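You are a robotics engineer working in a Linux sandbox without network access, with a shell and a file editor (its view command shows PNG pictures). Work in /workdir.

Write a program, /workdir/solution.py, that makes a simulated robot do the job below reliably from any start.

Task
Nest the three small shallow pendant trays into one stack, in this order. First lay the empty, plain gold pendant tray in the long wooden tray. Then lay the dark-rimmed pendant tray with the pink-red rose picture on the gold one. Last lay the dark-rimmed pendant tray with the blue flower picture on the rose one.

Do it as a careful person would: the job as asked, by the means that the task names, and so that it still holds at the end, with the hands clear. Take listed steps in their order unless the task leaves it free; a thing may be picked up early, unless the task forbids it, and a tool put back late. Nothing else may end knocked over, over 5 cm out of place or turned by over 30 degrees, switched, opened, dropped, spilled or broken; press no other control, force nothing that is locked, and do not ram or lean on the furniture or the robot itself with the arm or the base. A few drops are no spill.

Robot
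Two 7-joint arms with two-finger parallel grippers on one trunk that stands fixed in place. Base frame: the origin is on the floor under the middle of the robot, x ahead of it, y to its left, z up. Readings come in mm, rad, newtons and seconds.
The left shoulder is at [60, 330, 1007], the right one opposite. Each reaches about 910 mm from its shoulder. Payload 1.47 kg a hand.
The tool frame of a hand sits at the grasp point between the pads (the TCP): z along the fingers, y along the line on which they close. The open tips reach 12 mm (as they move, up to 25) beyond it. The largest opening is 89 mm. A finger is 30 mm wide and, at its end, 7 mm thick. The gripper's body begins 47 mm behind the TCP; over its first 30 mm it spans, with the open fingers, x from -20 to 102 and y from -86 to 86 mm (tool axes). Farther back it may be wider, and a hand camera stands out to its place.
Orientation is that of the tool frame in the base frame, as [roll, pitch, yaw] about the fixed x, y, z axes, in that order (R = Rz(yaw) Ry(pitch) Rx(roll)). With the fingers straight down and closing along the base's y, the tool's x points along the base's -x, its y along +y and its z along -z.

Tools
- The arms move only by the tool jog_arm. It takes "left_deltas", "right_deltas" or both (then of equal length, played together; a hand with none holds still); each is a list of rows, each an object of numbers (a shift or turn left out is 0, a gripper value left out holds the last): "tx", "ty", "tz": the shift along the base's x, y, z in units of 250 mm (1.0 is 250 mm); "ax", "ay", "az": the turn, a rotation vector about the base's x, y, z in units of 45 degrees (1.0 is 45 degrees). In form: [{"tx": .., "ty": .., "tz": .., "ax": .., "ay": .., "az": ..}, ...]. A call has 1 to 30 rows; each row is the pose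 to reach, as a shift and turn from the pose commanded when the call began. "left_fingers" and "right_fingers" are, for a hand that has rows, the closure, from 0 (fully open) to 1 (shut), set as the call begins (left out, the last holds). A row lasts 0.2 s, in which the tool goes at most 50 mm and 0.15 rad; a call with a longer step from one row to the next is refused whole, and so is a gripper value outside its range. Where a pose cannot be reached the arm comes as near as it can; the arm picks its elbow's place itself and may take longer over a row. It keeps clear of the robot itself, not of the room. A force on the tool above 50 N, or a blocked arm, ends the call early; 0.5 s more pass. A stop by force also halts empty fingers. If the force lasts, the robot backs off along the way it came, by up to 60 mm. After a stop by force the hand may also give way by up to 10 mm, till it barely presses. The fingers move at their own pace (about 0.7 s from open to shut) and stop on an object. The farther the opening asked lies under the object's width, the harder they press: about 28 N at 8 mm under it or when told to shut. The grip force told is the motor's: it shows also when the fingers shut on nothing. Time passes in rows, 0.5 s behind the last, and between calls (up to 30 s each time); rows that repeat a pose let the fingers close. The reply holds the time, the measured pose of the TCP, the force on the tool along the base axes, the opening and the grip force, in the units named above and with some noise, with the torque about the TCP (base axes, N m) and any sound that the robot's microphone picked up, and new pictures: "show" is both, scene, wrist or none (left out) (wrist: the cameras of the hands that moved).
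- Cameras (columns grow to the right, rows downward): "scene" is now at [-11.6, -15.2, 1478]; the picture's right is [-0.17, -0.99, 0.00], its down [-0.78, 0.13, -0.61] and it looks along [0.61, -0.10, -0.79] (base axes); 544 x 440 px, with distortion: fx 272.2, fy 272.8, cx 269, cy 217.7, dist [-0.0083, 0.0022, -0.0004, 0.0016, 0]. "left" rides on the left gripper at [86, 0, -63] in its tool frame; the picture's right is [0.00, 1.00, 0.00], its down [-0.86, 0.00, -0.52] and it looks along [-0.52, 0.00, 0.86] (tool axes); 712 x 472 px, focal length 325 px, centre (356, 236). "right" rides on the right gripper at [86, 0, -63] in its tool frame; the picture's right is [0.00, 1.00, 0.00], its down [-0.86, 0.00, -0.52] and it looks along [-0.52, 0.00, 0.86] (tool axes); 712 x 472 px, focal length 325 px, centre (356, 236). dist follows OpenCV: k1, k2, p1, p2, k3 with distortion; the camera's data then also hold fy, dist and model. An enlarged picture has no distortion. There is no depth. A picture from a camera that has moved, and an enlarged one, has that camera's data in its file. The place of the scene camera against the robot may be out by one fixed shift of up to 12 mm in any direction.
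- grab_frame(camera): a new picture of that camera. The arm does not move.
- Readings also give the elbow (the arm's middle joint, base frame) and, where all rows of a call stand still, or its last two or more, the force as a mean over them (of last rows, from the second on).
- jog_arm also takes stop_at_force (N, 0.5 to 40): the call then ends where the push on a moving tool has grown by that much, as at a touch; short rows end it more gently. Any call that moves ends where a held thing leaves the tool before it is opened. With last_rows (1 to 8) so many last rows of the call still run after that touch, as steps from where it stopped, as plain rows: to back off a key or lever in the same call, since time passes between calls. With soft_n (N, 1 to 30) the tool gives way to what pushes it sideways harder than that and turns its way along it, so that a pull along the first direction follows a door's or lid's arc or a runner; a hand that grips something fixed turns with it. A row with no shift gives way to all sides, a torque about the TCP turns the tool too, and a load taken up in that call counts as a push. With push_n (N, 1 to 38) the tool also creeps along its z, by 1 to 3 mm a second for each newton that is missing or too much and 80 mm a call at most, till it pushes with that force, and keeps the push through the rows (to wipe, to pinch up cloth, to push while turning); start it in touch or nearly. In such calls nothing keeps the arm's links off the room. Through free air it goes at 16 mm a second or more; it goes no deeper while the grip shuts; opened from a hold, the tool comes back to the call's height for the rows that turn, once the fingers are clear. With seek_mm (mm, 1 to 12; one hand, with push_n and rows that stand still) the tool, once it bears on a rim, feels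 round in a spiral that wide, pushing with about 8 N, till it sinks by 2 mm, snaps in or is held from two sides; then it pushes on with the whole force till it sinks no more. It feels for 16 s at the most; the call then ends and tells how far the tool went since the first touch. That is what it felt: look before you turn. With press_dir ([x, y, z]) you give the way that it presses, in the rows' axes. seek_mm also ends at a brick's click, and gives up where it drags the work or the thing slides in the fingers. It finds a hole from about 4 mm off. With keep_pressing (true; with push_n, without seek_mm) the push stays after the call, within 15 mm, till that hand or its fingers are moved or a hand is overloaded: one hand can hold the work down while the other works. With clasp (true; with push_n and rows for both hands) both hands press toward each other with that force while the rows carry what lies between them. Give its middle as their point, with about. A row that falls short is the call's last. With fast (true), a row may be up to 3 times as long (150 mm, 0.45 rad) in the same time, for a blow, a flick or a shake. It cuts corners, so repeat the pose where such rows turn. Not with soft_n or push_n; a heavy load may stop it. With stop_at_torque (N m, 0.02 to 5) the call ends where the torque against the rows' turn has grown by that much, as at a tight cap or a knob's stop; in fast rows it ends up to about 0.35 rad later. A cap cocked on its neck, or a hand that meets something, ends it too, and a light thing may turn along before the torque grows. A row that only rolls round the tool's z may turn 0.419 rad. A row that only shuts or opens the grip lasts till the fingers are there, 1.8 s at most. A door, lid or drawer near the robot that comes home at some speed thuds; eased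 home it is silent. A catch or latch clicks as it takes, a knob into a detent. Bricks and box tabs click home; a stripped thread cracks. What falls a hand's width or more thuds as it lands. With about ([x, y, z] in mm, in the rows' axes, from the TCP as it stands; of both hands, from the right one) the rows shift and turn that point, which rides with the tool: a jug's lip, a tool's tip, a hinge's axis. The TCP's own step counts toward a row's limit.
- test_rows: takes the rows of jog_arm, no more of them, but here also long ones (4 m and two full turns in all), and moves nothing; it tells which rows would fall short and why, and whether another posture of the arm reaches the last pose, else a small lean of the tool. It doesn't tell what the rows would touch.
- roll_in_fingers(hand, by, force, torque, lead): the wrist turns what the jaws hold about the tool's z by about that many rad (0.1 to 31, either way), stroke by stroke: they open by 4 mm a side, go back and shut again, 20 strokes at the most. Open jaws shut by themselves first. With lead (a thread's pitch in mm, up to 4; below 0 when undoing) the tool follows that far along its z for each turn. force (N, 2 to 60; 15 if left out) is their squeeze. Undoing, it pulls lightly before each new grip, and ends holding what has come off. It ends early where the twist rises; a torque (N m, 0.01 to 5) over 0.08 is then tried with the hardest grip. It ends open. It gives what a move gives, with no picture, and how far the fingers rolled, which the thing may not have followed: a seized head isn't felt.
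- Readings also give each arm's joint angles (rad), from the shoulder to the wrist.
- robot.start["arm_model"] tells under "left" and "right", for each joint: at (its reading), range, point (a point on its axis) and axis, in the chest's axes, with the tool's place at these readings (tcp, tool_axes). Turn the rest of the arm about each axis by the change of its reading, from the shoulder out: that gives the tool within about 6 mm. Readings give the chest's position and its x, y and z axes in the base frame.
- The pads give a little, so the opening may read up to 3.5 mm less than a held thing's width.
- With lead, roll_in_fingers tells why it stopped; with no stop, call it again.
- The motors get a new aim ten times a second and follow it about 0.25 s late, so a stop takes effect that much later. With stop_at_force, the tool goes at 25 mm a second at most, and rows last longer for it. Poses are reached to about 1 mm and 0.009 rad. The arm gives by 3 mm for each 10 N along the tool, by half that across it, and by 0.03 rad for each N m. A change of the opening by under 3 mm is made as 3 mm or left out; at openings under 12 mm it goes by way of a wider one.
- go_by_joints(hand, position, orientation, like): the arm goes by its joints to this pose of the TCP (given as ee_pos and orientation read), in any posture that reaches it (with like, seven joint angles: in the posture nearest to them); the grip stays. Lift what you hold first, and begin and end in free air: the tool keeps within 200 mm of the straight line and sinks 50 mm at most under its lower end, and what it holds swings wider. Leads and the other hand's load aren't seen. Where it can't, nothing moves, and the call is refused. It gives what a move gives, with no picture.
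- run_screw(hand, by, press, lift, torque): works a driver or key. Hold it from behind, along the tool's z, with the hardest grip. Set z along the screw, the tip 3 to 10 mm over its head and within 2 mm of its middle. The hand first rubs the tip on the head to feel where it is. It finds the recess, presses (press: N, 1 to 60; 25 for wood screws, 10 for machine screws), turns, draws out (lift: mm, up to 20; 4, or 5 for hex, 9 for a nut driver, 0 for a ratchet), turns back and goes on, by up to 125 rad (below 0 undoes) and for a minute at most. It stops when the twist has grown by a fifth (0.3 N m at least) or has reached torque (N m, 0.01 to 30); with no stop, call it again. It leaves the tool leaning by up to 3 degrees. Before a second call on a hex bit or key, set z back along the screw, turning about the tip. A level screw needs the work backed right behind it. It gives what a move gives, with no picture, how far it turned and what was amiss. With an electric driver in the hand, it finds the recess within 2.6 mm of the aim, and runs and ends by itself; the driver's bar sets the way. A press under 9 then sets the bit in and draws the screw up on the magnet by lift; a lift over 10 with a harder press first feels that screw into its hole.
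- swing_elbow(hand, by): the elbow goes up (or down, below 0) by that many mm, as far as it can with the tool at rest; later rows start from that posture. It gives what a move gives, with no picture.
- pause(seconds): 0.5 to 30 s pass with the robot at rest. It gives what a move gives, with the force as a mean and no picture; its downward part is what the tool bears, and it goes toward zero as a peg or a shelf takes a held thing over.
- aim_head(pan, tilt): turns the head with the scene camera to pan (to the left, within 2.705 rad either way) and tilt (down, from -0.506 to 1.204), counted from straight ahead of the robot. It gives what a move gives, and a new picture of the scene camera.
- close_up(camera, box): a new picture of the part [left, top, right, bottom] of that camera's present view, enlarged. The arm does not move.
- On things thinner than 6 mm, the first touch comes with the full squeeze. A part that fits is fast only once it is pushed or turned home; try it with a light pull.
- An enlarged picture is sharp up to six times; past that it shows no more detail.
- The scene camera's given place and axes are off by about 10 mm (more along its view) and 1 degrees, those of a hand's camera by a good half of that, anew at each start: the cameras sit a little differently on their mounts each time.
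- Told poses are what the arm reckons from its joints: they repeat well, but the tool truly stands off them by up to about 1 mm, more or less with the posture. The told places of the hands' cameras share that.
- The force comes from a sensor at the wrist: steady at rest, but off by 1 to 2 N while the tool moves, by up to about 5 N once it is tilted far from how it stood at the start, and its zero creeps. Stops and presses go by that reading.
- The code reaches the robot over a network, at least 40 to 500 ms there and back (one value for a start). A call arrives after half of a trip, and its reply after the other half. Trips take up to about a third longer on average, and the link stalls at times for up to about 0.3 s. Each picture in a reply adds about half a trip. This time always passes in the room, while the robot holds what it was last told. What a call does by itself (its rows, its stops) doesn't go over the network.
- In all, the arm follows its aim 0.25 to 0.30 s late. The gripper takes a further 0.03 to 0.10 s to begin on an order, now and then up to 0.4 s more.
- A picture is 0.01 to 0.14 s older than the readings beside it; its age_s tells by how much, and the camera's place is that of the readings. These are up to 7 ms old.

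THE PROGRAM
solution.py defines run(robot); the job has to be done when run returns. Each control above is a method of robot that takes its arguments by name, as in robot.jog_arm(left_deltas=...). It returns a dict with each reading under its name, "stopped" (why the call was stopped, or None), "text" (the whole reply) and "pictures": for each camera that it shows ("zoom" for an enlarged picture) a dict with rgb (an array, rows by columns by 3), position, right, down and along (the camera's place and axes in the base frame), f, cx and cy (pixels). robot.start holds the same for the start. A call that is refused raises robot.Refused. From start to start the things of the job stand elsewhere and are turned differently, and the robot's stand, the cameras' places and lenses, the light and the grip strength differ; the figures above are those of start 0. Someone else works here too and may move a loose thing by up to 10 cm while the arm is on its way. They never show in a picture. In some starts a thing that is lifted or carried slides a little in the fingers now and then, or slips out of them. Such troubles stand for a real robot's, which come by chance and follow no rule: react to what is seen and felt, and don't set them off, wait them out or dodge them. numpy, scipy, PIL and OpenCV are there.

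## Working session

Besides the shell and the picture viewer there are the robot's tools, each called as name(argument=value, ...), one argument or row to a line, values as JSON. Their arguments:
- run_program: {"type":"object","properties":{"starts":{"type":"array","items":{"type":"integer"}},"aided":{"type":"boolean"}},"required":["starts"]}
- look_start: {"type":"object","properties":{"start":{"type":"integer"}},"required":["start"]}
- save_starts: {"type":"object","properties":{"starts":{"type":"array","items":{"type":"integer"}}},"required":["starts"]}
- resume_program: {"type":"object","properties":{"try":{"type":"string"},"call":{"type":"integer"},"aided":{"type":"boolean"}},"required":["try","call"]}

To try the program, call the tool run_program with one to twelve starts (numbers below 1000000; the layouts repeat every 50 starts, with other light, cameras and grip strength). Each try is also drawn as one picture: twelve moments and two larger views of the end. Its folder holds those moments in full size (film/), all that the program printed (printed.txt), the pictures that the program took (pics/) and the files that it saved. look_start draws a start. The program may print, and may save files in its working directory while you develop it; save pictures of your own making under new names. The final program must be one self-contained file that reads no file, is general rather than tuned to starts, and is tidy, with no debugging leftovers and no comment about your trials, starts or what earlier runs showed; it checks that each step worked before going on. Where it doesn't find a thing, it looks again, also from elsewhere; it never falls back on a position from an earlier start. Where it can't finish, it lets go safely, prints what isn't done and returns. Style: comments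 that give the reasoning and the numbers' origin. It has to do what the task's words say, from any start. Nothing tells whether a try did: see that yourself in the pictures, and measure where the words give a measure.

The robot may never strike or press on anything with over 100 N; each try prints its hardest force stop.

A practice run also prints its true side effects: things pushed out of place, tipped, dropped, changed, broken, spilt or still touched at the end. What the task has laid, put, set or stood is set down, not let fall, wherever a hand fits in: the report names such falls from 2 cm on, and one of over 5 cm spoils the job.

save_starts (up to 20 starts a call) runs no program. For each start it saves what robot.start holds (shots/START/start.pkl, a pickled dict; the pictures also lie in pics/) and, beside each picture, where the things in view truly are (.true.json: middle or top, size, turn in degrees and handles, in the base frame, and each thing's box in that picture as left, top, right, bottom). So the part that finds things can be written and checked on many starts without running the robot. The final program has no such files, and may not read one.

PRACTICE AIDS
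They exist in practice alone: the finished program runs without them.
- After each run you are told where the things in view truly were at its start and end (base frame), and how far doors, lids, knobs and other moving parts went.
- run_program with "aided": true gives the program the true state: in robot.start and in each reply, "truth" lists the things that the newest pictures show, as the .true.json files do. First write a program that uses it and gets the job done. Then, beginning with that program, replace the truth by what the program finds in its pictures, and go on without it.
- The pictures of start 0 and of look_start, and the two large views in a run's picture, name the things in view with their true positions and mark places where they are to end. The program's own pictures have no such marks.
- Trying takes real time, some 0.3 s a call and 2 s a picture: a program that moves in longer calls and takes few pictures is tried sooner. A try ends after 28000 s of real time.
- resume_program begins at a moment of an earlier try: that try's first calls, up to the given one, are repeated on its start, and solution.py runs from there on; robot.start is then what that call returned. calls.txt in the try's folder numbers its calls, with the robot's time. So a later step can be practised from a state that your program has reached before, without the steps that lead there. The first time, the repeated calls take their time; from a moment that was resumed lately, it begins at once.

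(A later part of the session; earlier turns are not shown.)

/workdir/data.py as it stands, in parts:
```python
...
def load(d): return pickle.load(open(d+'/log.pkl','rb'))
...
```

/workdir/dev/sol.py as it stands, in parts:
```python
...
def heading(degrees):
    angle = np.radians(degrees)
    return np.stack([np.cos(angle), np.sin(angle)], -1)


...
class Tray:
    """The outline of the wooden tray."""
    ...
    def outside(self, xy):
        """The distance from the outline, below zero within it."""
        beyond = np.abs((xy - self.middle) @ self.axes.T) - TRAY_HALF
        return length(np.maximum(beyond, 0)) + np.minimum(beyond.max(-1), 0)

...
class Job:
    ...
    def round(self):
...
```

```bash
cd /workdir && sed -n 312,635p dev/sol.py
```

```text
def find_tray(views, low, high):
    """Where an outline of the tray's size best parts brown from not brown; None if it does nowhere."""
    plan = Plan(views, low, high, (TABLE + WALL_TOP) / 2, 4.0)
    brown = brownness(plan.rgb)
    best, tray = 0.08, None    # half of what the tray scores
    for yaw in range(0, 180, 5):
        (inside, share), (around, _) = (plan.band_mean(brown, Tray((0, 0), yaw).outside, *band, 170)
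                                        for band in ((-24, 0), (0, 20)))
        score = (inside - around) * np.minimum(share / 0.8, 1)
        cell = np.unravel_index(score.argmax(), score.shape)
        if score[cell] > best:
            best, tray = score[cell], Tray(plan.xy[cell], yaw)
    return tray


def refine_tray(view, tray):
    """The same in narrow bands along the outline that this camera sees, good to a mm or two."""
    spots, normals = [], []
    for normal in ((1, 0), (-1, 0), (0, 1), (0, -1)):
        along = np.abs(normal[::-1])
        half = TRAY_HALF @ along - 4
        spots.append(TRAY_HALF * normal + np.arange(-half, half, 3.0)[:, None] * along)
        normals.append(np.broadcast_to(normal, spots[-1].shape))
    spots, normals = np.vstack(spots), np.vstack(normals)

    def browner_outside(pose, band):
        axes = Tray(pose[:2], pose[2]).axes
        xy, out = pose[:2] + spots @ axes, normals @ axes
        # The outline is the foot of a wall that faces the camera, and the top of one that faces away.
        z = np.where(((view.place[:2] - xy) * out).sum(1) > 0, TABLE, WALL_TOP)
        across = np.linspace(-band, band, 12)
        rgb, seen = view.colours(point(xy[:, None] + across[:, None] * out[:, None], z[:, None]))
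        return np.mean(brownness(rgb) @ np.sign(across) * seen.all(1))

    pose = np.r_[tray.middle, tray.yaw]
    for band in (10, 4):
        simplex = pose + band * np.r_[np.zeros((1, 3)), np.diag([0.5, 0.5, 0.25])]
        pose = minimize(browner_outside, pose, args=(band,), method="Nelder-Mead",
                        options={"initial_simplex": simplex, "xatol": 0.1, "fatol": 1e-3}).x
    return Tray(pose[:2], pose[2])


def find_front_edge(plan):
    """The table's near edge as (x at y = 0, slope): the line where dark, yellow wood turns into the pale top."""
    yellow, _, light = tints(plan.rgb)
    x, y = plan.xy[..., 0], plan.xy[..., 1]
    band, lines = int(16 / plan.step), []    # the table's front face looks about twice that wide
    for slope in np.arange(-0.12, 0.121, 0.005):
        row = np.round((x - slope * y - x.min()) / plan.step).astype(int)
        use = plan.seen & (row >= 0) & (np.abs(y) < 450)
        paleness = np.bincount(row[use], (light - 2 * yellow)[use]) / np.maximum(np.bincount(row[use]), 1)
        rise = np.convolve(paleness[:len(paleness) // 2], [1] * band + [-1] * band, "valid")
        lines.append((rise.max(), x.min() + (rise.argmax() + band) * plan.step, slope))
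    return max(lines)[1:]


class Camera:
    """A camera of the robot. For a hand's camera, mount holds how it sits off its told place and axes."""

    def __init__(self, robot, name, arm=None):
        self.robot, self.name, self.arm = robot, name, arm
        self.mount = np.zeros(6)    # shift and rotation vector, in the tool's axes
        self.calibrated = False

    def corrected(self, picture):
        view = View(picture)
        if self.arm:
            view.place += self.arm.rotation.apply(self.mount[:3])
            view.axes = Rotation.from_rotvec(self.arm.rotation.apply(self.mount[3:])).apply(view.axes)
        return view

    def grab(self):
        return self.corrected(self.robot.grab_frame(camera=self.name)["pictures"][self.name])

    def enlarge(self, view, points):
        return self.corrected(self.robot.close_up(camera=self.name, box=view.box(points))["pictures"]["zoom"])

    def measure(self, view, kind, guess):
        """The pendant at guess, fitted in an enlarged picture; None if something else lies there."""
        disc = fit_pendant(self.enlarge(view, Disc(guess).rays([30.0])), kind, guess)
        # The round charms on the table are a fifth wider, so they would seem a sixth nearer than they are.
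        if disc and abs(length(disc.centre - view.place) / length(guess - view.place) - 1) < 0.11:
            return disc
        return None

    def search(self, view, kind, near, radius, top=TRAY_FLOOR):
        """The pendant within radius of near, or None; of look-alikes the nearer are tried first."""
        blobs = find_blobs(Plan([view], near - radius - 30, near + radius + 30, top, 1.5), kind)
        for _, xy in sorted(blobs, key=lambda blob: length(blob[1] - near) / 300 - blob[0]):
            disc = self.measure(view, kind, point(xy, top))
            if disc:
                return disc
        return None

    def calibrate(self, sightings, top):
        """Fit the mount so that sightings (tool rotation, disc) of one pendant agree; tell whether they do."""
        told = [(rotation, disc.view.place - rotation.apply(self.mount[:3]),
                 Rotation.from_rotvec(-self.mount[3:]).apply(rotation.inv().apply(disc.centre - disc.view.place)))
                for rotation, disc in sightings]

        def misfit(p):
            places = [place + rotation.apply(p[:3] + Rotation.from_rotvec(p[3:6]).apply(ray))
                      for rotation, place, ray in told]
            # A sighting is good to 0.5 mm, the mount's place to about 8 mm and its axes to 0.01 rad.
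            return np.r_[(places - point(p[6:], top)).ravel(), p[:3] * 0.5 / 8, p[3:6] * 0.5 / 0.01]

        fit = least_squares(misfit, np.r_[self.mount, sightings[0][1].xy], x_scale=[1] * 3 + [0.01] * 3 + [1] * 2)
        agree = np.abs(fit.fun).max() < 2.5
        if agree:
            self.mount = fit.x[:6]
        return agree


# ---------------------------------------------------------------- arms

class Arm:
    """An arm, moved by the place of its tip, its twist and its lean.

    The twist is the hand's turn about the vertical, 0 with the hand camera toward the shoulder. Counted that
    way it follows the last joint, so paths that stay within TWISTS never meet that joint's stops.
    The lean is a level vector: the way the wrist leans from over the tip, as long as the angle.
    """

    def __init__(self, robot, side):
        self.robot, self.side, self.reply = robot, side, robot.start
        self.sign = 1 if side == "left" else -1
        self.shoulder = np.array(robot.start["chest position"]) + robot.start["arm_model"][side]["point"][0]
        self.camera = Camera(robot, side, self)
        self.parked = False

    def reading(self, name):
        return self.reply[f"{self.side}_{name}"]

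    @property
    def rotation(self):
        return Rotation.from_euler("xyz", self.reading("orientation"))

    @property
    def tip(self):
        return self.reading("ee_pos") + self.rotation.apply([0, 0, TIP])

    @property
    def lean(self):
        back = self.rotation.apply([0, 0, -1])
        return heading(direction(back)) * np.degrees(np.arctan2(length(back[:2]), back[2]))

    @property
    def twist(self):
        turn = (self.attitude(self.tip, 0, self.lean).inv() * self.rotation).as_rotvec(degrees=True)
        return -turn[2] % 360

    def distance(self, xy):
        return length(xy[..., :2] - self.shoulder[:2])

    def camera_side(self, xy, twist):
        """The direction from the tip to the hand camera; the jaws close square to it."""
        return direction(xy[..., :2] - self.shoulder[:2]) + 180 + twist

    def attitude(self, tip, twist, lean):
        return (Rotation.from_rotvec([-lean[1], lean[0], 0], degrees=True)
                * Rotation.from_euler("z", self.camera_side(tip, twist) - 180, degrees=True) * FINGERS_DOWN)

    def within_reach(self, xy, z):
        """The nearest place to xy at height z that the upright hand reaches."""
        radius = np.sqrt(REACH ** 2 - (z + WRIST - self.shoulder[2]) ** 2)
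        return point(self.shoulder[:2] + (xy - self.shoulder[:2]) * min(1, radius / self.distance(xy)), z)

    def jog(self, rows, gap=None, **options):
        if gap is not None:
            options[f"{self.side}_fingers"] = 1 - gap / FULL_GAP
        self.reply = self.robot.jog_arm(**{f"{self.side}_deltas": rows}, **options)
        self.parked = False
        return self.reply["stopped"]

    def go(self, tip, twist=None, lean=None, step=45.0, **options):
        """Go straight to a pose in rows of step mm and 7 degrees at most; tell why it stopped early, if so."""
        start = np.r_[self.tip, self.twist, self.lean]
        end = np.r_[tip, start[3] if twist is None else twist, UPRIGHT if lean is None else lean]
        turn = abs(end[3] - start[3]) + length(end[4:] - start[4:]) + np.degrees(length(end[:2] - start[:2]) / 450)
        count = int(max(length(end[:3] - start[:3]) / step, turn / 7)) + 1
        path = np.linspace(start, end, count + 1)[1:]
        for part in np.array_split(path, -(-count // 30)):
            rows = []
            for pose in part:
                attitude = self.attitude(pose[:3], pose[3], pose[4:])
                shift = pose[:3] - attitude.apply([0, 0, TIP]) - self.reading("ee_pos")
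                turn = (attitude * self.rotation.inv()).as_rotvec(degrees=True)
                rows.append(dict(zip(("tx", "ty", "tz", "ax", "ay", "az"), np.r_[shift / 250, turn / 45].tolist())))
            stopped = self.jog(rows, **options)
            if stopped:
                return stopped
        return None

    def move(self, tip, twist=None, lean=None, **options):
        """Go through free air, and make sure of arriving."""
        stopped = self.go(tip, twist, lean, **options)
        if stopped or length(self.tip - tip) > 6:
            raise Mishap(stopped or "the hand fell short")

    def touch_down(self, tip, lean=None):
        """Lower the tip onto what it should meet at tip; tell how much higher it met something, or None."""
        # Briskly to 6 mm over it, then at 1.5 mm a row, so that the late stop overshoots by 2 mm only.
        for height, step, force in ((6, 5.0, 3.0), (-8, 1.5, 1.5)):
            if self.go(tip + [0, 0, height], lean=lean, step=step, stop_at_force=force):
                return self.tip[2] - tip[2]
        return None

    def set_gap(self, gap):
        self.jog([{"tz": 0.0}], gap)

    def rise(self, z):
        """Straight up to z if the hand is lower, keeping its lean."""
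        if self.tip[2] < z - 2:
            self.go(point(self.tip, z), lean=self.lean, step=15.0)

    def look_from(self, xy, z, twist=None):
        """A picture from over xy, or from as near as the arm gets."""
        self.rise(HOVER)
        self.move(self.within_reach(xy, z), twist, gap=FULL_GAP if z > HOVER else OPEN_GAP)
        return self.camera.grab()

    def home(self):
        """To the parking place, in the posture with the elbow up and the arm in one upright plane."""
        tip = PARK * [1, self.sign, 1]
        attitude = self.attitude(tip, 40, UPRIGHT)
        bearing = np.radians(direction(tip - self.shoulder))
        posture = [-self.sign * bearing, -0.1, 0, 2.0, 0, 1.25, self.sign * np.radians(40 - 180)]
        try:
            self.reply = self.robot.go_by_joints(
                hand=self.side, position=(tip - attitude.apply([0, 0, TIP])).tolist(),
                orientation=attitude.as_euler("xyz").tolist(), like=[float(angle) for angle in posture])
        except self.robot.Refused:
            self.go(tip, 40)
        self.parked = True

    def park(self):
        if not self.parked:
            self.rise(HOVER)
            self.go(self.within_reach(self.tip[:2], max(self.tip[2], LOOK)), gap=FULL_GAP)
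            self.go(PARK * [1, self.sign, 1], 40)
            self.home()


# ---------------------------------------------------------------- the job

class Job:
    def __init__(self, robot):
        self.robot = robot
        self.arms = [Arm(robot, "left"), Arm(robot, "right")]
        self.scene = Camera(robot, "scene")
        self.last_seen = {}         # kind -> place
        self.obstacles = []         # other pendants near the one in question
        self.tray = self.edge = None
        self.tray_known = False     # measured by a hand camera, with no mishap since
        self.level = 0              # how many pendants lie as they should
        self.set_down = set()       # those that a hand has let go of at their goal
        self.holding = None         # (arm, where its pendant lay) while one is in the fingers

    # ---- finding things

    def survey(self, tilt=0.75):
        """Find all with the scene camera. Its places can be 35 mm out, so they only tell the hands where to look."""
        for arm in self.arms:
            arm.park()
        view = View(self.robot.aim_head(pan=0.0, tilt=tilt)["pictures"]["scene"])
        low, high = np.array([400.0, -700.0]), np.array([980.0, 700.0])    # all that the arms can get at
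        tiles = [self.scene.enlarge(view, point(grid((low[0], y - 270), (high[0], y + 270), 20), TABLE))
                 for y in (0, 470, -470)]
        plan = Plan(tiles, low, high, TABLE + THICK, 2.0)
        self.edge = find_front_edge(plan)
        self.tray, self.tray_known = find_tray(tiles, low, high), False
        for kind in ORDER:
            blobs = [xy for _, xy in find_blobs(plan, kind)]
            proven = (xy for xy in blobs if self.scene.measure(view, kind, point(xy, TABLE + THICK)))
            self.last_seen[kind] = next(proven, blobs[0] if blobs else None)

    def survey_tray(self):
        for tilt in (0.75, 0.9, 0.6):
            self.survey(tilt)
            if self.tray:
                return
        raise Unfinished("the wooden tray is not to be seen")

    def measure_tray(self, arm):
        for _ in range(3):
            near, twist = self.tray.middle, arm.twist
            view = arm.look_from(near + 50 * heading(arm.camera_side(near, twist)), SURVEY)
            tray = find_tray([view], near - 280, near + 280)
            if tray is None:
                self.survey_tray()
                continue
            self.tray = refine_tray(view, tray)
            if length(self.tray.middle - near) < 45:    # else part of it may have been out of view
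                self.tray_known = True
                return
        raise Mishap("the hand camera does not find the wooden tray")

    def places_to_look(self, kind):
        yield self.last_seen[kind]
        self.survey_tray()
        yield self.last_seen[kind]
        for y in (450, 150, -150, -450):    # then the whole front of the table, a hand's view at a time
            yield np.array([self.edge[0] + 130, y])

    def locate(self, kind):
        """Find a pendant with the calibrated camera of the hand that is to deal with it."""
        for xy in self.places_to_look(kind):
            height = LOOK
            for _ in range(0 if xy is None else 6):
                arm = self.take_arm(xy)
                view = arm.look_from(xy, height, None if height == LOOK else 60)
                disc = arm.camera.search(view, kind, xy, 170)
                if disc is None and height == SURVEY:
                    break
                if disc is None:
                    height = SURVEY
                    continue
                settled = height == LOOK and length(disc.xy - xy) < 40 and self.arm_for(disc.xy) is arm
                xy = self.last_seen[kind] = disc.xy
                height = LOOK
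                if settled and (arm.camera.calibrated or self.calibrate(arm, kind, disc)):
                    plan = Plan([view], xy - 200, xy + 200, TRAY_FLOOR, 2.0)
                    self.obstacles = [at for other in ORDER if other != kind for score, at in find_blobs(plan, other)
                                      if score > 0.4 and length(at - xy) > RADIUS]
```

```bash
cd /workdir && sed -n 295,312p dev/sol.py; cat runs/010_start0/debug.txt | cut -c1-260 | grep -v '^      #' | tail -120
```

```text
    return disc


def overhang(disc, layers):
    """How far a pendant under this one lies off its middle; 0 if no rim shows beside the stack."""
    lower = disc.centre - [0, 0, THICK]
    sight = (disc.view.place - lower)[:2] / (disc.view.place - lower)[2]
    shifts = grid((-24, -24), (24, 24), 0.5).reshape(-1, 1, 2)
    rim, beyond = (shifts + radius * heading(ANGLES[::2]) for radius in (RADIUS - 0.5, RADIUS + 1.5))
    heights = np.linspace(THICK, -THICK * layers, 5)
    shows = np.min([length(rim + height * sight) for height in heights], 0) > RADIUS + 0.5
    on_rim, off_rim = (likeness(disc.view.colours(lower + point(at, 0))[0], GOLD) for at in (rim, beyond))
    # An arc has to be a third of the circle at least, so that eyelets alone stay under a half.
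    score = ((on_rim - off_rim) * shows).sum(1) / np.maximum(shows.sum(1), shows.shape[1] / 3)
    return length(shifts[score.argmax(), 0]) if score.max() > 0.5 else 0.0


def find_tray(views, low, high):
     plan_grip (right, Disc([ 671.7 -118.4  770.5] tilt 26.5 eye 312.0), 0) -> None 
>> slide (right, blue flower, Disc([ 671.7 -118.4  770.5] tilt 26.5 eye 312.0))
     measure (view, blue flower, [ 671.7 -118.4  770.5]) -> Disc([ 671.3 -118.1  770.7] tilt 26.5 eye 312.0) #404
     touch_down ([ 675.6 -109.5  775.8], [-11.2 -22.4]) -> -1.7 
>> locate (blue flower)
     measure (view, blue flower, [ 673.2 -117.9  764. ]) -> Disc([ 672.5 -118.7  769.8] tilt 26.5 eye 312.0) #412
     measure (view, blue flower, [ 672.5 -118.7  769.8]) -> Disc([ 672.3 -117.9  770.2] tilt 26.5 eye 312.0) #413
   locate  -> (right, Disc([ 672.3 -117.9  770.2] tilt 26.5 eye 312.0)) obst () TRUE empt [631.1  12.7] z767 t0 e317; tray [634.0, 8.0, 764.0] 139.0; rose [632.   12.9] z770 t0 e2; blue [ 671.8 -117.7] z778 t27 e304
     plan_grip (right, Disc([ 672.3 -117.9  770.2] tilt 26.5 eye 312.0), 0) -> None 
>> slide (right, blue flower, Disc([ 672.3 -117.9  770.2] tilt 26.5 eye 312.0))
     measure (view, blue flower, [ 672.3 -117.9  770.2]) -> Disc([ 671.6 -117.7  770.9] tilt 26.4 eye 312.0) #417
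     touch_down ([ 679.2 -111.9  775.5], [-20. -15.]) -> -1.7 
>> locate (blue flower)
     measure (view, blue flower, [ 674.3 -116.9  764. ]) -> Disc([ 671.9 -118.7  763.3] tilt 0.7 eye 308.0) #425
     measure (view, blue flower, [ 671.9 -118.7  763.3]) -> Disc([ 671.8 -118.7  763.3] tilt 0.7 eye 308.0) #426
   locate  -> (right, Disc([ 671.8 -118.7  763.3] tilt 0.7 eye 308.0)) obst ([631.9  19.3]) TRUE empt [631.1  12.7] z767 t0 e317; tray [634.0, 8.0, 764.0] 139.0; rose [632.   12.9] z770 t0 e2; blue [ 670.5 -118.8] z763 t0 e308
     plan_grip (right, Disc([ 671.8 -118.7  763.3] tilt 0.7 eye 308.0), 0) -> None 
>> slide (right, blue flower, Disc([ 671.8 -118.7  763.3] tilt 0.7 eye 308.0))
     measure (view, blue flower, [ 673.3 -117.2  763.3]) -> Disc([ 671.5 -117.9  764.1] tilt 0.8 eye 312.0) #430
     touch_down ([ 675.8 -109.3  768.6], [-11.2 -22.4]) -> 2.1 
>> locate (blue flower)
     measure (view, blue flower, [ 674.8 -116.7  764. ]) -> Disc([ 671.7 -118.8  763.2] tilt 0.8 eye 308.0) #438
     measure (view, blue flower, [ 671.7 -118.8  763.2]) -> Disc([ 671.7 -118.5  763.3] tilt 0.5 eye 308.0) #439
   locate  -> (right, Disc([ 671.7 -118.5  763.3] tilt 0.5 eye 308.0)) obst () TRUE empt [631.1  12.7] z767 t0 e317; tray [634.0, 8.0, 764.0] 139.0; rose [632.   12.9] z770 t0 e2; blue [ 670.5 -118.8] z763 t0 e308
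     plan_grip (right, Disc([ 671.7 -118.5  763.3] tilt 0.5 eye 308.0), 0) -> None 
>> slide (right, blue flower, Disc([ 671.7 -118.5  763.3] tilt 0.5 eye 308.0))
     measure (view, blue flower, [ 673.2 -117.   763.3]) -> Disc([ 671.2 -117.6  765. ] tilt 0.7 eye 312.0) #443
     touch_down ([ 675.5 -109.   768.6], [-11.2 -22.4]) -> 1.7 
>> locate (blue flower)
     measure (view, blue flower, [ 674.7 -118.   764. ]) -> Disc([ 672.  -118.8  763. ] tilt 0.5 eye 308.0) #451
     measure (view, blue flower, [ 672.  -118.8  763. ]) -> Disc([ 672.  -118.7  762.9] tilt 0.6 eye 308.0) #452
   locate  -> (right, Disc([ 672.  -118.7  762.9] tilt 0.6 eye 308.0)) obst () TRUE empt [631.1  12.7] z767 t0 e317; tray [634.0, 8.0, 764.0] 139.0; rose [632.   12.9] z770 t0 e2; blue [ 670.5 -118.8] z763 t0 e308
     plan_grip (right, Disc([ 672.  -118.7  762.9] tilt 0.6 eye 308.0), 0) -> None 
>> slide (right, blue flower, Disc([ 672.  -118.7  762.9] tilt 0.6 eye 308.0))
     measure (view, blue flower, [ 673.5 -117.2  762.9]) -> Disc([ 671.5 -118.2  764.2] tilt 0.6 eye 312.0) #456
     touch_down ([ 675.8 -109.6  768.3], [-11.2 -22.4]) -> 1.8 
>> locate (blue flower)
     measure (view, blue flower, [ 675.  -118.2  764. ]) -> Disc([ 671.8 -118.4  763.2] tilt 0.5 eye 308.0) #464
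     measure (view, blue flower, [ 671.8 -118.4  763.2]) -> Disc([ 671.9 -118.4  763.2] tilt 0.4 eye 308.0) #465
   locate  -> (right, Disc([ 671.9 -118.4  763.2] tilt 0.4 eye 308.0)) obst () TRUE empt [632.1  12.7] z767 t0 e317; tray [635.0, 8.0, 764.0] 139.0; rose [633.   12.9] z770 t0 e2; blue [ 670.5 -118.8] z763 t0 e308
     plan_grip (right, Disc([ 671.9 -118.4  763.2] tilt 0.4 eye 308.0), 0) -> None 
>> slide (right, blue flower, Disc([ 671.9 -118.4  763.2] tilt 0.4 eye 308.0))
     measure (view, blue flower, [ 673.4 -116.9  763.2]) -> Disc([ 671.7 -118.4  763.9] tilt 0.5 eye 308.0) #469
     touch_down ([ 676.  -109.8  768.5], [-11.2 -22.4]) -> 1.8 
>> locate (blue flower)
     measure (view, blue flower, [ 674.9 -117.9  764. ]) -> Disc([ 671.8 -118.6  763.1] tilt 0.5 eye 308.0) #477
     measure (view, blue flower, [ 671.8 -118.6  763.1]) -> Disc([ 671.6 -118.6  763.1] tilt 0.5 eye 308.0) #478
   locate  -> (right, Disc([ 671.6 -118.6  763.1] tilt 0.5 eye 308.0)) obst () TRUE empt [632.1  13.7] z767 t0 e317; tray [635.0, 8.0, 764.0] 139.0; rose [633.   12.9] z770 t0 e2; blue [ 670.5 -118.8] z763 t0 e308
     plan_grip (right, Disc([ 671.6 -118.6  763.1] tilt 0.5 eye 308.0), 0) -> None 
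>> slide (right, blue flower, Disc([ 671.6 -118.6  763.1] tilt 0.5 eye 308.0))
     measure (view, blue flower, [ 673.1 -117.1  763.1]) -> Disc([ 671.5 -118.2  764. ] tilt 0.4 eye 312.0) #482
     touch_down ([ 675.8 -109.6  768.4], [-11.2 -22.4]) -> 1.6 
>> locate (blue flower)
     measure (view, blue flower, [ 674.6 -118.1  764. ]) -> Disc([ 671.8 -118.9  763.3] tilt 0.6 eye 308.0) #490
     measure (view, blue flower, [ 671.8 -118.9  763.3]) -> Disc([ 671.7 -118.8  763.4] tilt 0.7 eye 308.0) #491
   locate  -> (right, Disc([ 671.7 -118.8  763.4] tilt 0.7 eye 308.0)) obst () TRUE empt [632.1  13.7] z767 t0 e317; tray [635.0, 8.0, 764.0] 139.0; rose [633.   12.8] z770 t0 e3; blue [ 670.5 -118.8] z763 t0 e308
     plan_grip (right, Disc([ 671.7 -118.8  763.4] tilt 0.7 eye 308.0), 0) -> None 
>> slide (right, blue flower, Disc([ 671.7 -118.8  763.4] tilt 0.7 eye 308.0))
     measure (view, blue flower, [ 673.2 -117.3  763.4]) -> Disc([ 671.8 -118.8  764.4] tilt 0.4 eye 312.0) #495
     touch_down ([ 676.1 -110.2  768.8], [-11.2 -22.4]) -> 1.0 
>> locate (blue flower)
     measure (view, blue flower, [ 673.2 -119.8  764. ]) -> Disc([ 670.1 -120.8  763.1] tilt 0.5 eye 308.0) #503
     measure (view, blue flower, [ 670.1 -120.8  763.1]) -> Disc([ 670.2 -120.7  763.2] tilt 0.5 eye 308.0) #504
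   locate  -> (right, Disc([ 670.2 -120.7  763.2] tilt 0.5 eye 308.0)) obst () TRUE empt [632.1  13.7] z767 t0 e317; tray [635.0, 9.0, 764.0] 139.0; rose [633.   12.8] z770 t0 e3; blue [ 669.5 -120.8] z763 t0 e308
     plan_grip (right, Disc([ 670.2 -120.7  763.2] tilt 0.5 eye 308.0), 0) -> None 
>> slide (right, blue flower, Disc([ 670.2 -120.7  763.2] tilt 0.5 eye 308.0))
     measure (view, blue flower, [ 671.7 -119.2  763.2]) -> Disc([ 670.1 -120.7  764.1] tilt 0.4 eye 308.0) #508
     touch_down ([ 676.9 -113.9  768.5], [-17.7 -17.7]) -> 0.0 
>> locate (blue flower)
     measure (view, blue flower, [ 648.7 -143.7  764. ]) -> Disc([ 645.5 -144.5  763.7] tilt 0.3 eye 312.0) #516
     measure (view, blue flower, [ 645.5 -144.5  763.7]) -> Disc([ 645.4 -144.4  763.5] tilt 0.2 eye 312.0) #517
   locate  -> (right, Disc([ 645.4 -144.4  763.5] tilt 0.2 eye 312.0)) obst ([633.5  15.5]) TRUE empt [632.1  13.7] z767 t0 e317; tray [635.0, 9.0, 764.0] 139.0; rose [633.   12.8] z770 t0 e3; blue [ 644.5 -143.8] z763 t0 e308
     plan_grip (right, Disc([ 645.4 -144.4  763.5] tilt 0.2 eye 312.0), 0) -> ([ 645.4 -144.4], 280.0) 
>> pick_up (right, blue flower, Disc([ 645.4 -144.4  763.5] tilt 0.2 eye 312.0), [ 645.4 -144.4], 280.0, 0)
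     measure (view, blue flower, [ 646.9 -142.9  763.5]) -> Disc([ 644.6 -143.8  763.9] tilt 0.5 eye 304.0) #521
     touch_down ([ 644.6 -143.8  758.5]) -> 0.0 
>> lay (right, blue flower)
>> sight (right, blue flower, [632.6  11.7], 280.0)
     measure (view, rose, [633.6  15.7 770. ]) -> Disc([633.3  13.8 771.3] tilt 0.5 eye 8.0) #528
     overhang (Disc([633.3  13.8 771.3] tilt 0.5 eye 8.0), 1) -> 0.0 
     is_nested (Disc([633.3  13.8 771.3] tilt 0.5 eye 8.0), 1) -> True 
     measure (view, blue flower, [656.8 -15.5 785.9]) -> Disc([656.6 -14.7 787.2] tilt 0.6 eye 312.0) #529
   sight  -> [633.4  13. ] 
>> put_down (right, blue flower, [633.4  13. ], 770.0, 280.0)
     touch_down ([633.4  13.  770. ]) -> -0.6 
>> locate (blue flower)
     measure (view, blue flower, [638.1  11.6 764. ]) -> Disc([635.4  13.  772.7] tilt 0.7 eye 320.0) #537
     measure (view, blue flower, [635.4  13.  772.7]) -> Disc([635.4  13.  772.6] tilt 0.7 eye 324.0) #538
   locate  -> (right, Disc([635.4  13.  772.6] tilt 0.7 eye 324.0)) obst () TRUE empt [632.1  13.7] z767 t0 e317; tray [635.0, 9.0, 764.0] 139.0; rose [633.   12.8] z770 t0 e3; blue [633.8  13.5] z773 t0 e322
>> is_laid (right, blue flower, Disc([635.4  13.  772.6] tilt 0.7 eye 324.0))
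     measure (view, blue flower, [635.4  13.  772.6]) -> Disc([634.5  13.2 773.7] tilt 0.5 eye 140.0) #541
     overhang (Disc([634.5  13.2 773.7] tilt 0.5 eye 140.0), 2) -> 0.0 
     is_nested (Disc([634.5  13.2 773.7] tilt 0.5 eye 140.0), 2) -> True 
     overhang (Disc([635.4  13.  772.6] tilt 0.7 eye 324.0), 2) -> 3.6 
   is_laid  -> False 
     plan_grip (right, Disc([635.4  13.  772.6] tilt 0.7 eye 324.0), 2) -> ([635.4  13. ], 280.0) 
>> pick_up (right, blue flower, Disc([635.4  13.  772.6] tilt 0.7 eye 324.0), [635.4  13. ], 280.0, 2)
     measure (view, blue flower, [635.4  13.  772.6]) -> Disc([634.6  12.9 773.6] tilt 0.6 eye 140.0) #545
>> lay (right, blue flower)
>> sight (right, blue flower, [633.3  13.8], 280.0)
!! sight Mishap('the blue flower pendant is not in the fingers')
!! lay Mishap('the blue flower pendant is not in the fingers')
>> locate (blue flower)
     measure (view, blue flower, [650. -14. 764.]) -> Disc([647.7 -12.9 770.5] tilt 11.8 eye 84.0) #553
     measure (view, blue flower, [647.7 -12.9 770.5]) -> Disc([647.8 -13.  770.4] tilt 11.8 eye 84.0) #554
   locate  -> (right, Disc([647.8 -13.  770.4] tilt 11.8 eye 84.0)) obst ([635.7  13.1]) TRUE empt [632.1  13.7] z767 t0 e317; tray [635.0, 9.0, 764.0] 139.0; rose [633.   12.8] z770 t0 e3; blue [646.1 -12.3] z775 t12 e317
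>> measure_tray (right)
   measure_tray  -> None Tray([634.8  12.5] 140.0) TRUE empt [632.1  13.7] z767 t0 e317; tray [635.0, 9.0, 764.0] 139.0; rose [633.   12.8] z770 t0 e3; blue [646.1 -12.3] z775 t12 e317
>> locate (blue flower)
     measure (view, blue flower, [650.2 -14.9 764. ]) -> Disc([647.9 -12.9 770.6] tilt 11.8 eye 84.0) #559
     measure (view, blue flower, [647.9 -12.9 770.6]) -> Disc([648.  -13.  770.5] tilt 11.8 eye 152.0) #560
   locate  -> (right, Disc([648.  -13.  770.5] tilt 11.8 eye 152.0)) obst ([635.9  13.1]) TRUE empt [632.1  13.7] z767 t0 e317; tray [635.0, 9.0, 764.0] 139.0; rose [633.   12.8] z770 t0 e3; blue [646.1 -12.3] z775 t12 e317
     plan_grip (right, Disc([648.  -13.  770.5] tilt 11.8 eye 152.0), 0) -> ([651.7 -17.7], 280.0) 
>> pick_up (right, blue flower, Disc([648.  -13.  770.5] tilt 11.8 eye 152.0), [651.7 -17.7], 280.0, 0)
     measure (view, blue flower, [648.  -10.  770.5]) -> Disc([647.2 -12.5 771.3] tilt 11.9 eye 88.0) #564
     touch_down ([650.9 -17.2 762.5]) -> -0.1 
     free_spot ((right), [648. -13.]) -> [685. -35.] 
>> put_down (right, blue flower, [685. -35.], 764.0)
     touch_down ([685. -35. 764.]) -> -0.4 
cpu 18.9
```

View /workdir/start0/pics/000_scene.png

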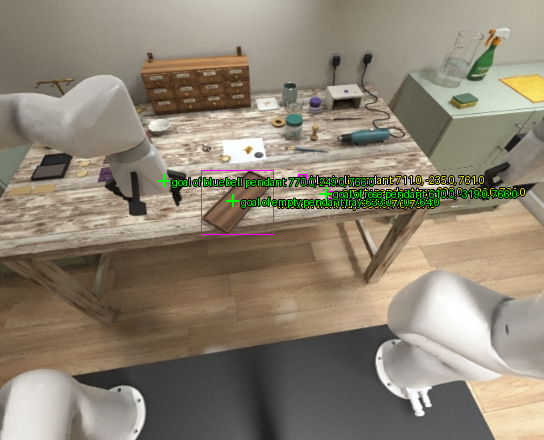

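```bash
cd /workdir && cp dev/sol.py dev/sol_v1.py && python - <<'E'
import glob, json, numpy as np, pickle
import importlib.util
spec=importlib.util.spec_from_file_location('s','dev/sol.py'); s=importlib.util.module_from_spec(spec); spec.loader.exec_module(s)
for d in sorted(glob.glob('shots/*'), key=lambda p:int(p.split('/')[1])):
    n=int(d.split('/')[1])
    if n>=20: continue
    T={}
    for f in glob.glob(d+'/**/*.true.json', recursive=True):
        j=json.load(open(f))
        for t in (j if isinstance(j,list) else j.get('things',j.get('truth',[]))): T[t['name']]=t
    tr=T.get('work tray')
    if not tr: print(n,'no tray',list(T)[:5]); continue
    tray=s.Tray(tr['top'][:2],tr['yaw'])
    out=[]
    for k,t in T.items():
        if 'pendant' in k and 'centre' in t and 'yaw' in t:
            c=np.array(t['centre'][:2])-4*s.heading(t['yaw']+90)
            out.append('%s %s out %.0f'%(k[:5],c.round(),tray.outside(c)))
    print(n,tr['top'][:2],tr['yaw'],out)
E
```

```text
0 [633.0, 7.0] 138.0 ['empty [ 610. -319.] out 213', 'rose  [770. 248.] out 216', 'blueb [ 709. -232.] out 108']
1 [709.0, 223.0] 1.0 ['empty [ 716. -264.] out 432', 'rose  [599. 424.] out 148', 'blueb [ 627. -315.] out 482']
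2 [703.0, 70.0] -100.0 ['empty [563. -78.] out 67', 'rose  [769. 386.] out 188', 'blueb [ 726. -195.] out 123']
3 [680.0, -72.0] -84.0 ['empty [ 739. -305.] out 103', 'rose  [720. 113.] out 45', 'blueb [ 534. -423.] out 236']
4 [669.0, 77.0] -83.0 ['empty [ 603. -156.] out 96', 'rose  [675. 490.] out 275', 'blueb [528. -70.] out 103']
5 [619.0, 67.0] -91.0 ['empty [774. -69.] out 103', 'rose  [738. 215.] out 63', 'blueb [ 538. -290.] out 224']
6 [623.0, 142.0] 88.0 ['empty [ 722. -220.] out 230', 'rose  [678. 378.] out 103', 'blueb [722. -24.] out 57']
7 [633.0, 131.0] -62.0 ['empty [ 628. -388.] out 374', 'rose  [683. 401.] out 141', 'blueb [ 677. -317.] out 304']
8 [600.0, -29.0] -4.0 ['empty [ 649. -341.] out 252', 'rose  [564. 309.] out 280', 'blueb [ 573. -231.] out 148']
9 [576.0, 27.0] 97.0 ['empty [ 687. -309.] out 213', 'rose  [593. 375.] out 208', 'blueb [ 611. -236.] out 130']
10 [627.0, 158.0] -73.0 ['empty [ 502. -108.] out 165', 'rose  [607. 391.] out 93', 'blueb [ 706. -240.] out 268']
11 [594.0, 178.0] -169.0 ['empty [513.  13.] out 92', 'rose  [686. 326.] out 73', 'blueb [ 565. -207.] out 317']
12 [638.0, 153.0] -86.0 ['empty [525. -91.] out 125', 'rose  [561. 411.] out 128', 'blueb [ 520. -430.] out 450']
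13 [671.0, -98.0] -12.0 ['empty [ 625. -238.] out 92', 'rose  [817. 146.] out 214', 'blueb [ 644. -454.] out 299']
14 [739.0, 61.0] -87.0 ['empty [609. -21.] out 80', 'rose  [644. 176.] out 34', 'blueb [ 604. -199.] out 150']
15 [705.0, -25.0] -25.0 ['empty [ 801. -179.] out 47', 'blueb [ 827. -291.] out 160']
16 [685.0, -21.0] 131.0 ['empty [ 707. -302.] out 145', 'rose  [671. 387.] out 272', 'blueb [ 792. -184.] out 58']
17 [633.0, 43.0] -74.0 ['empty [ 658. -159.] out 66', 'rose  [495. 423.] out 268', 'blueb [ 616. -342.] out 240']
18 [605.0, -28.0] 19.0 ['empty [ 631. -329.] out 238', 'rose  [706. 282.] out 214', 'blueb [ 709. -302.] out 238']
19 [651.0, 120.0] 71.0 ['empty [ 697. -249.] out 227', 'rose  [733. 426.] out 181', 'blueb [ 604. -151.] out 136']
```

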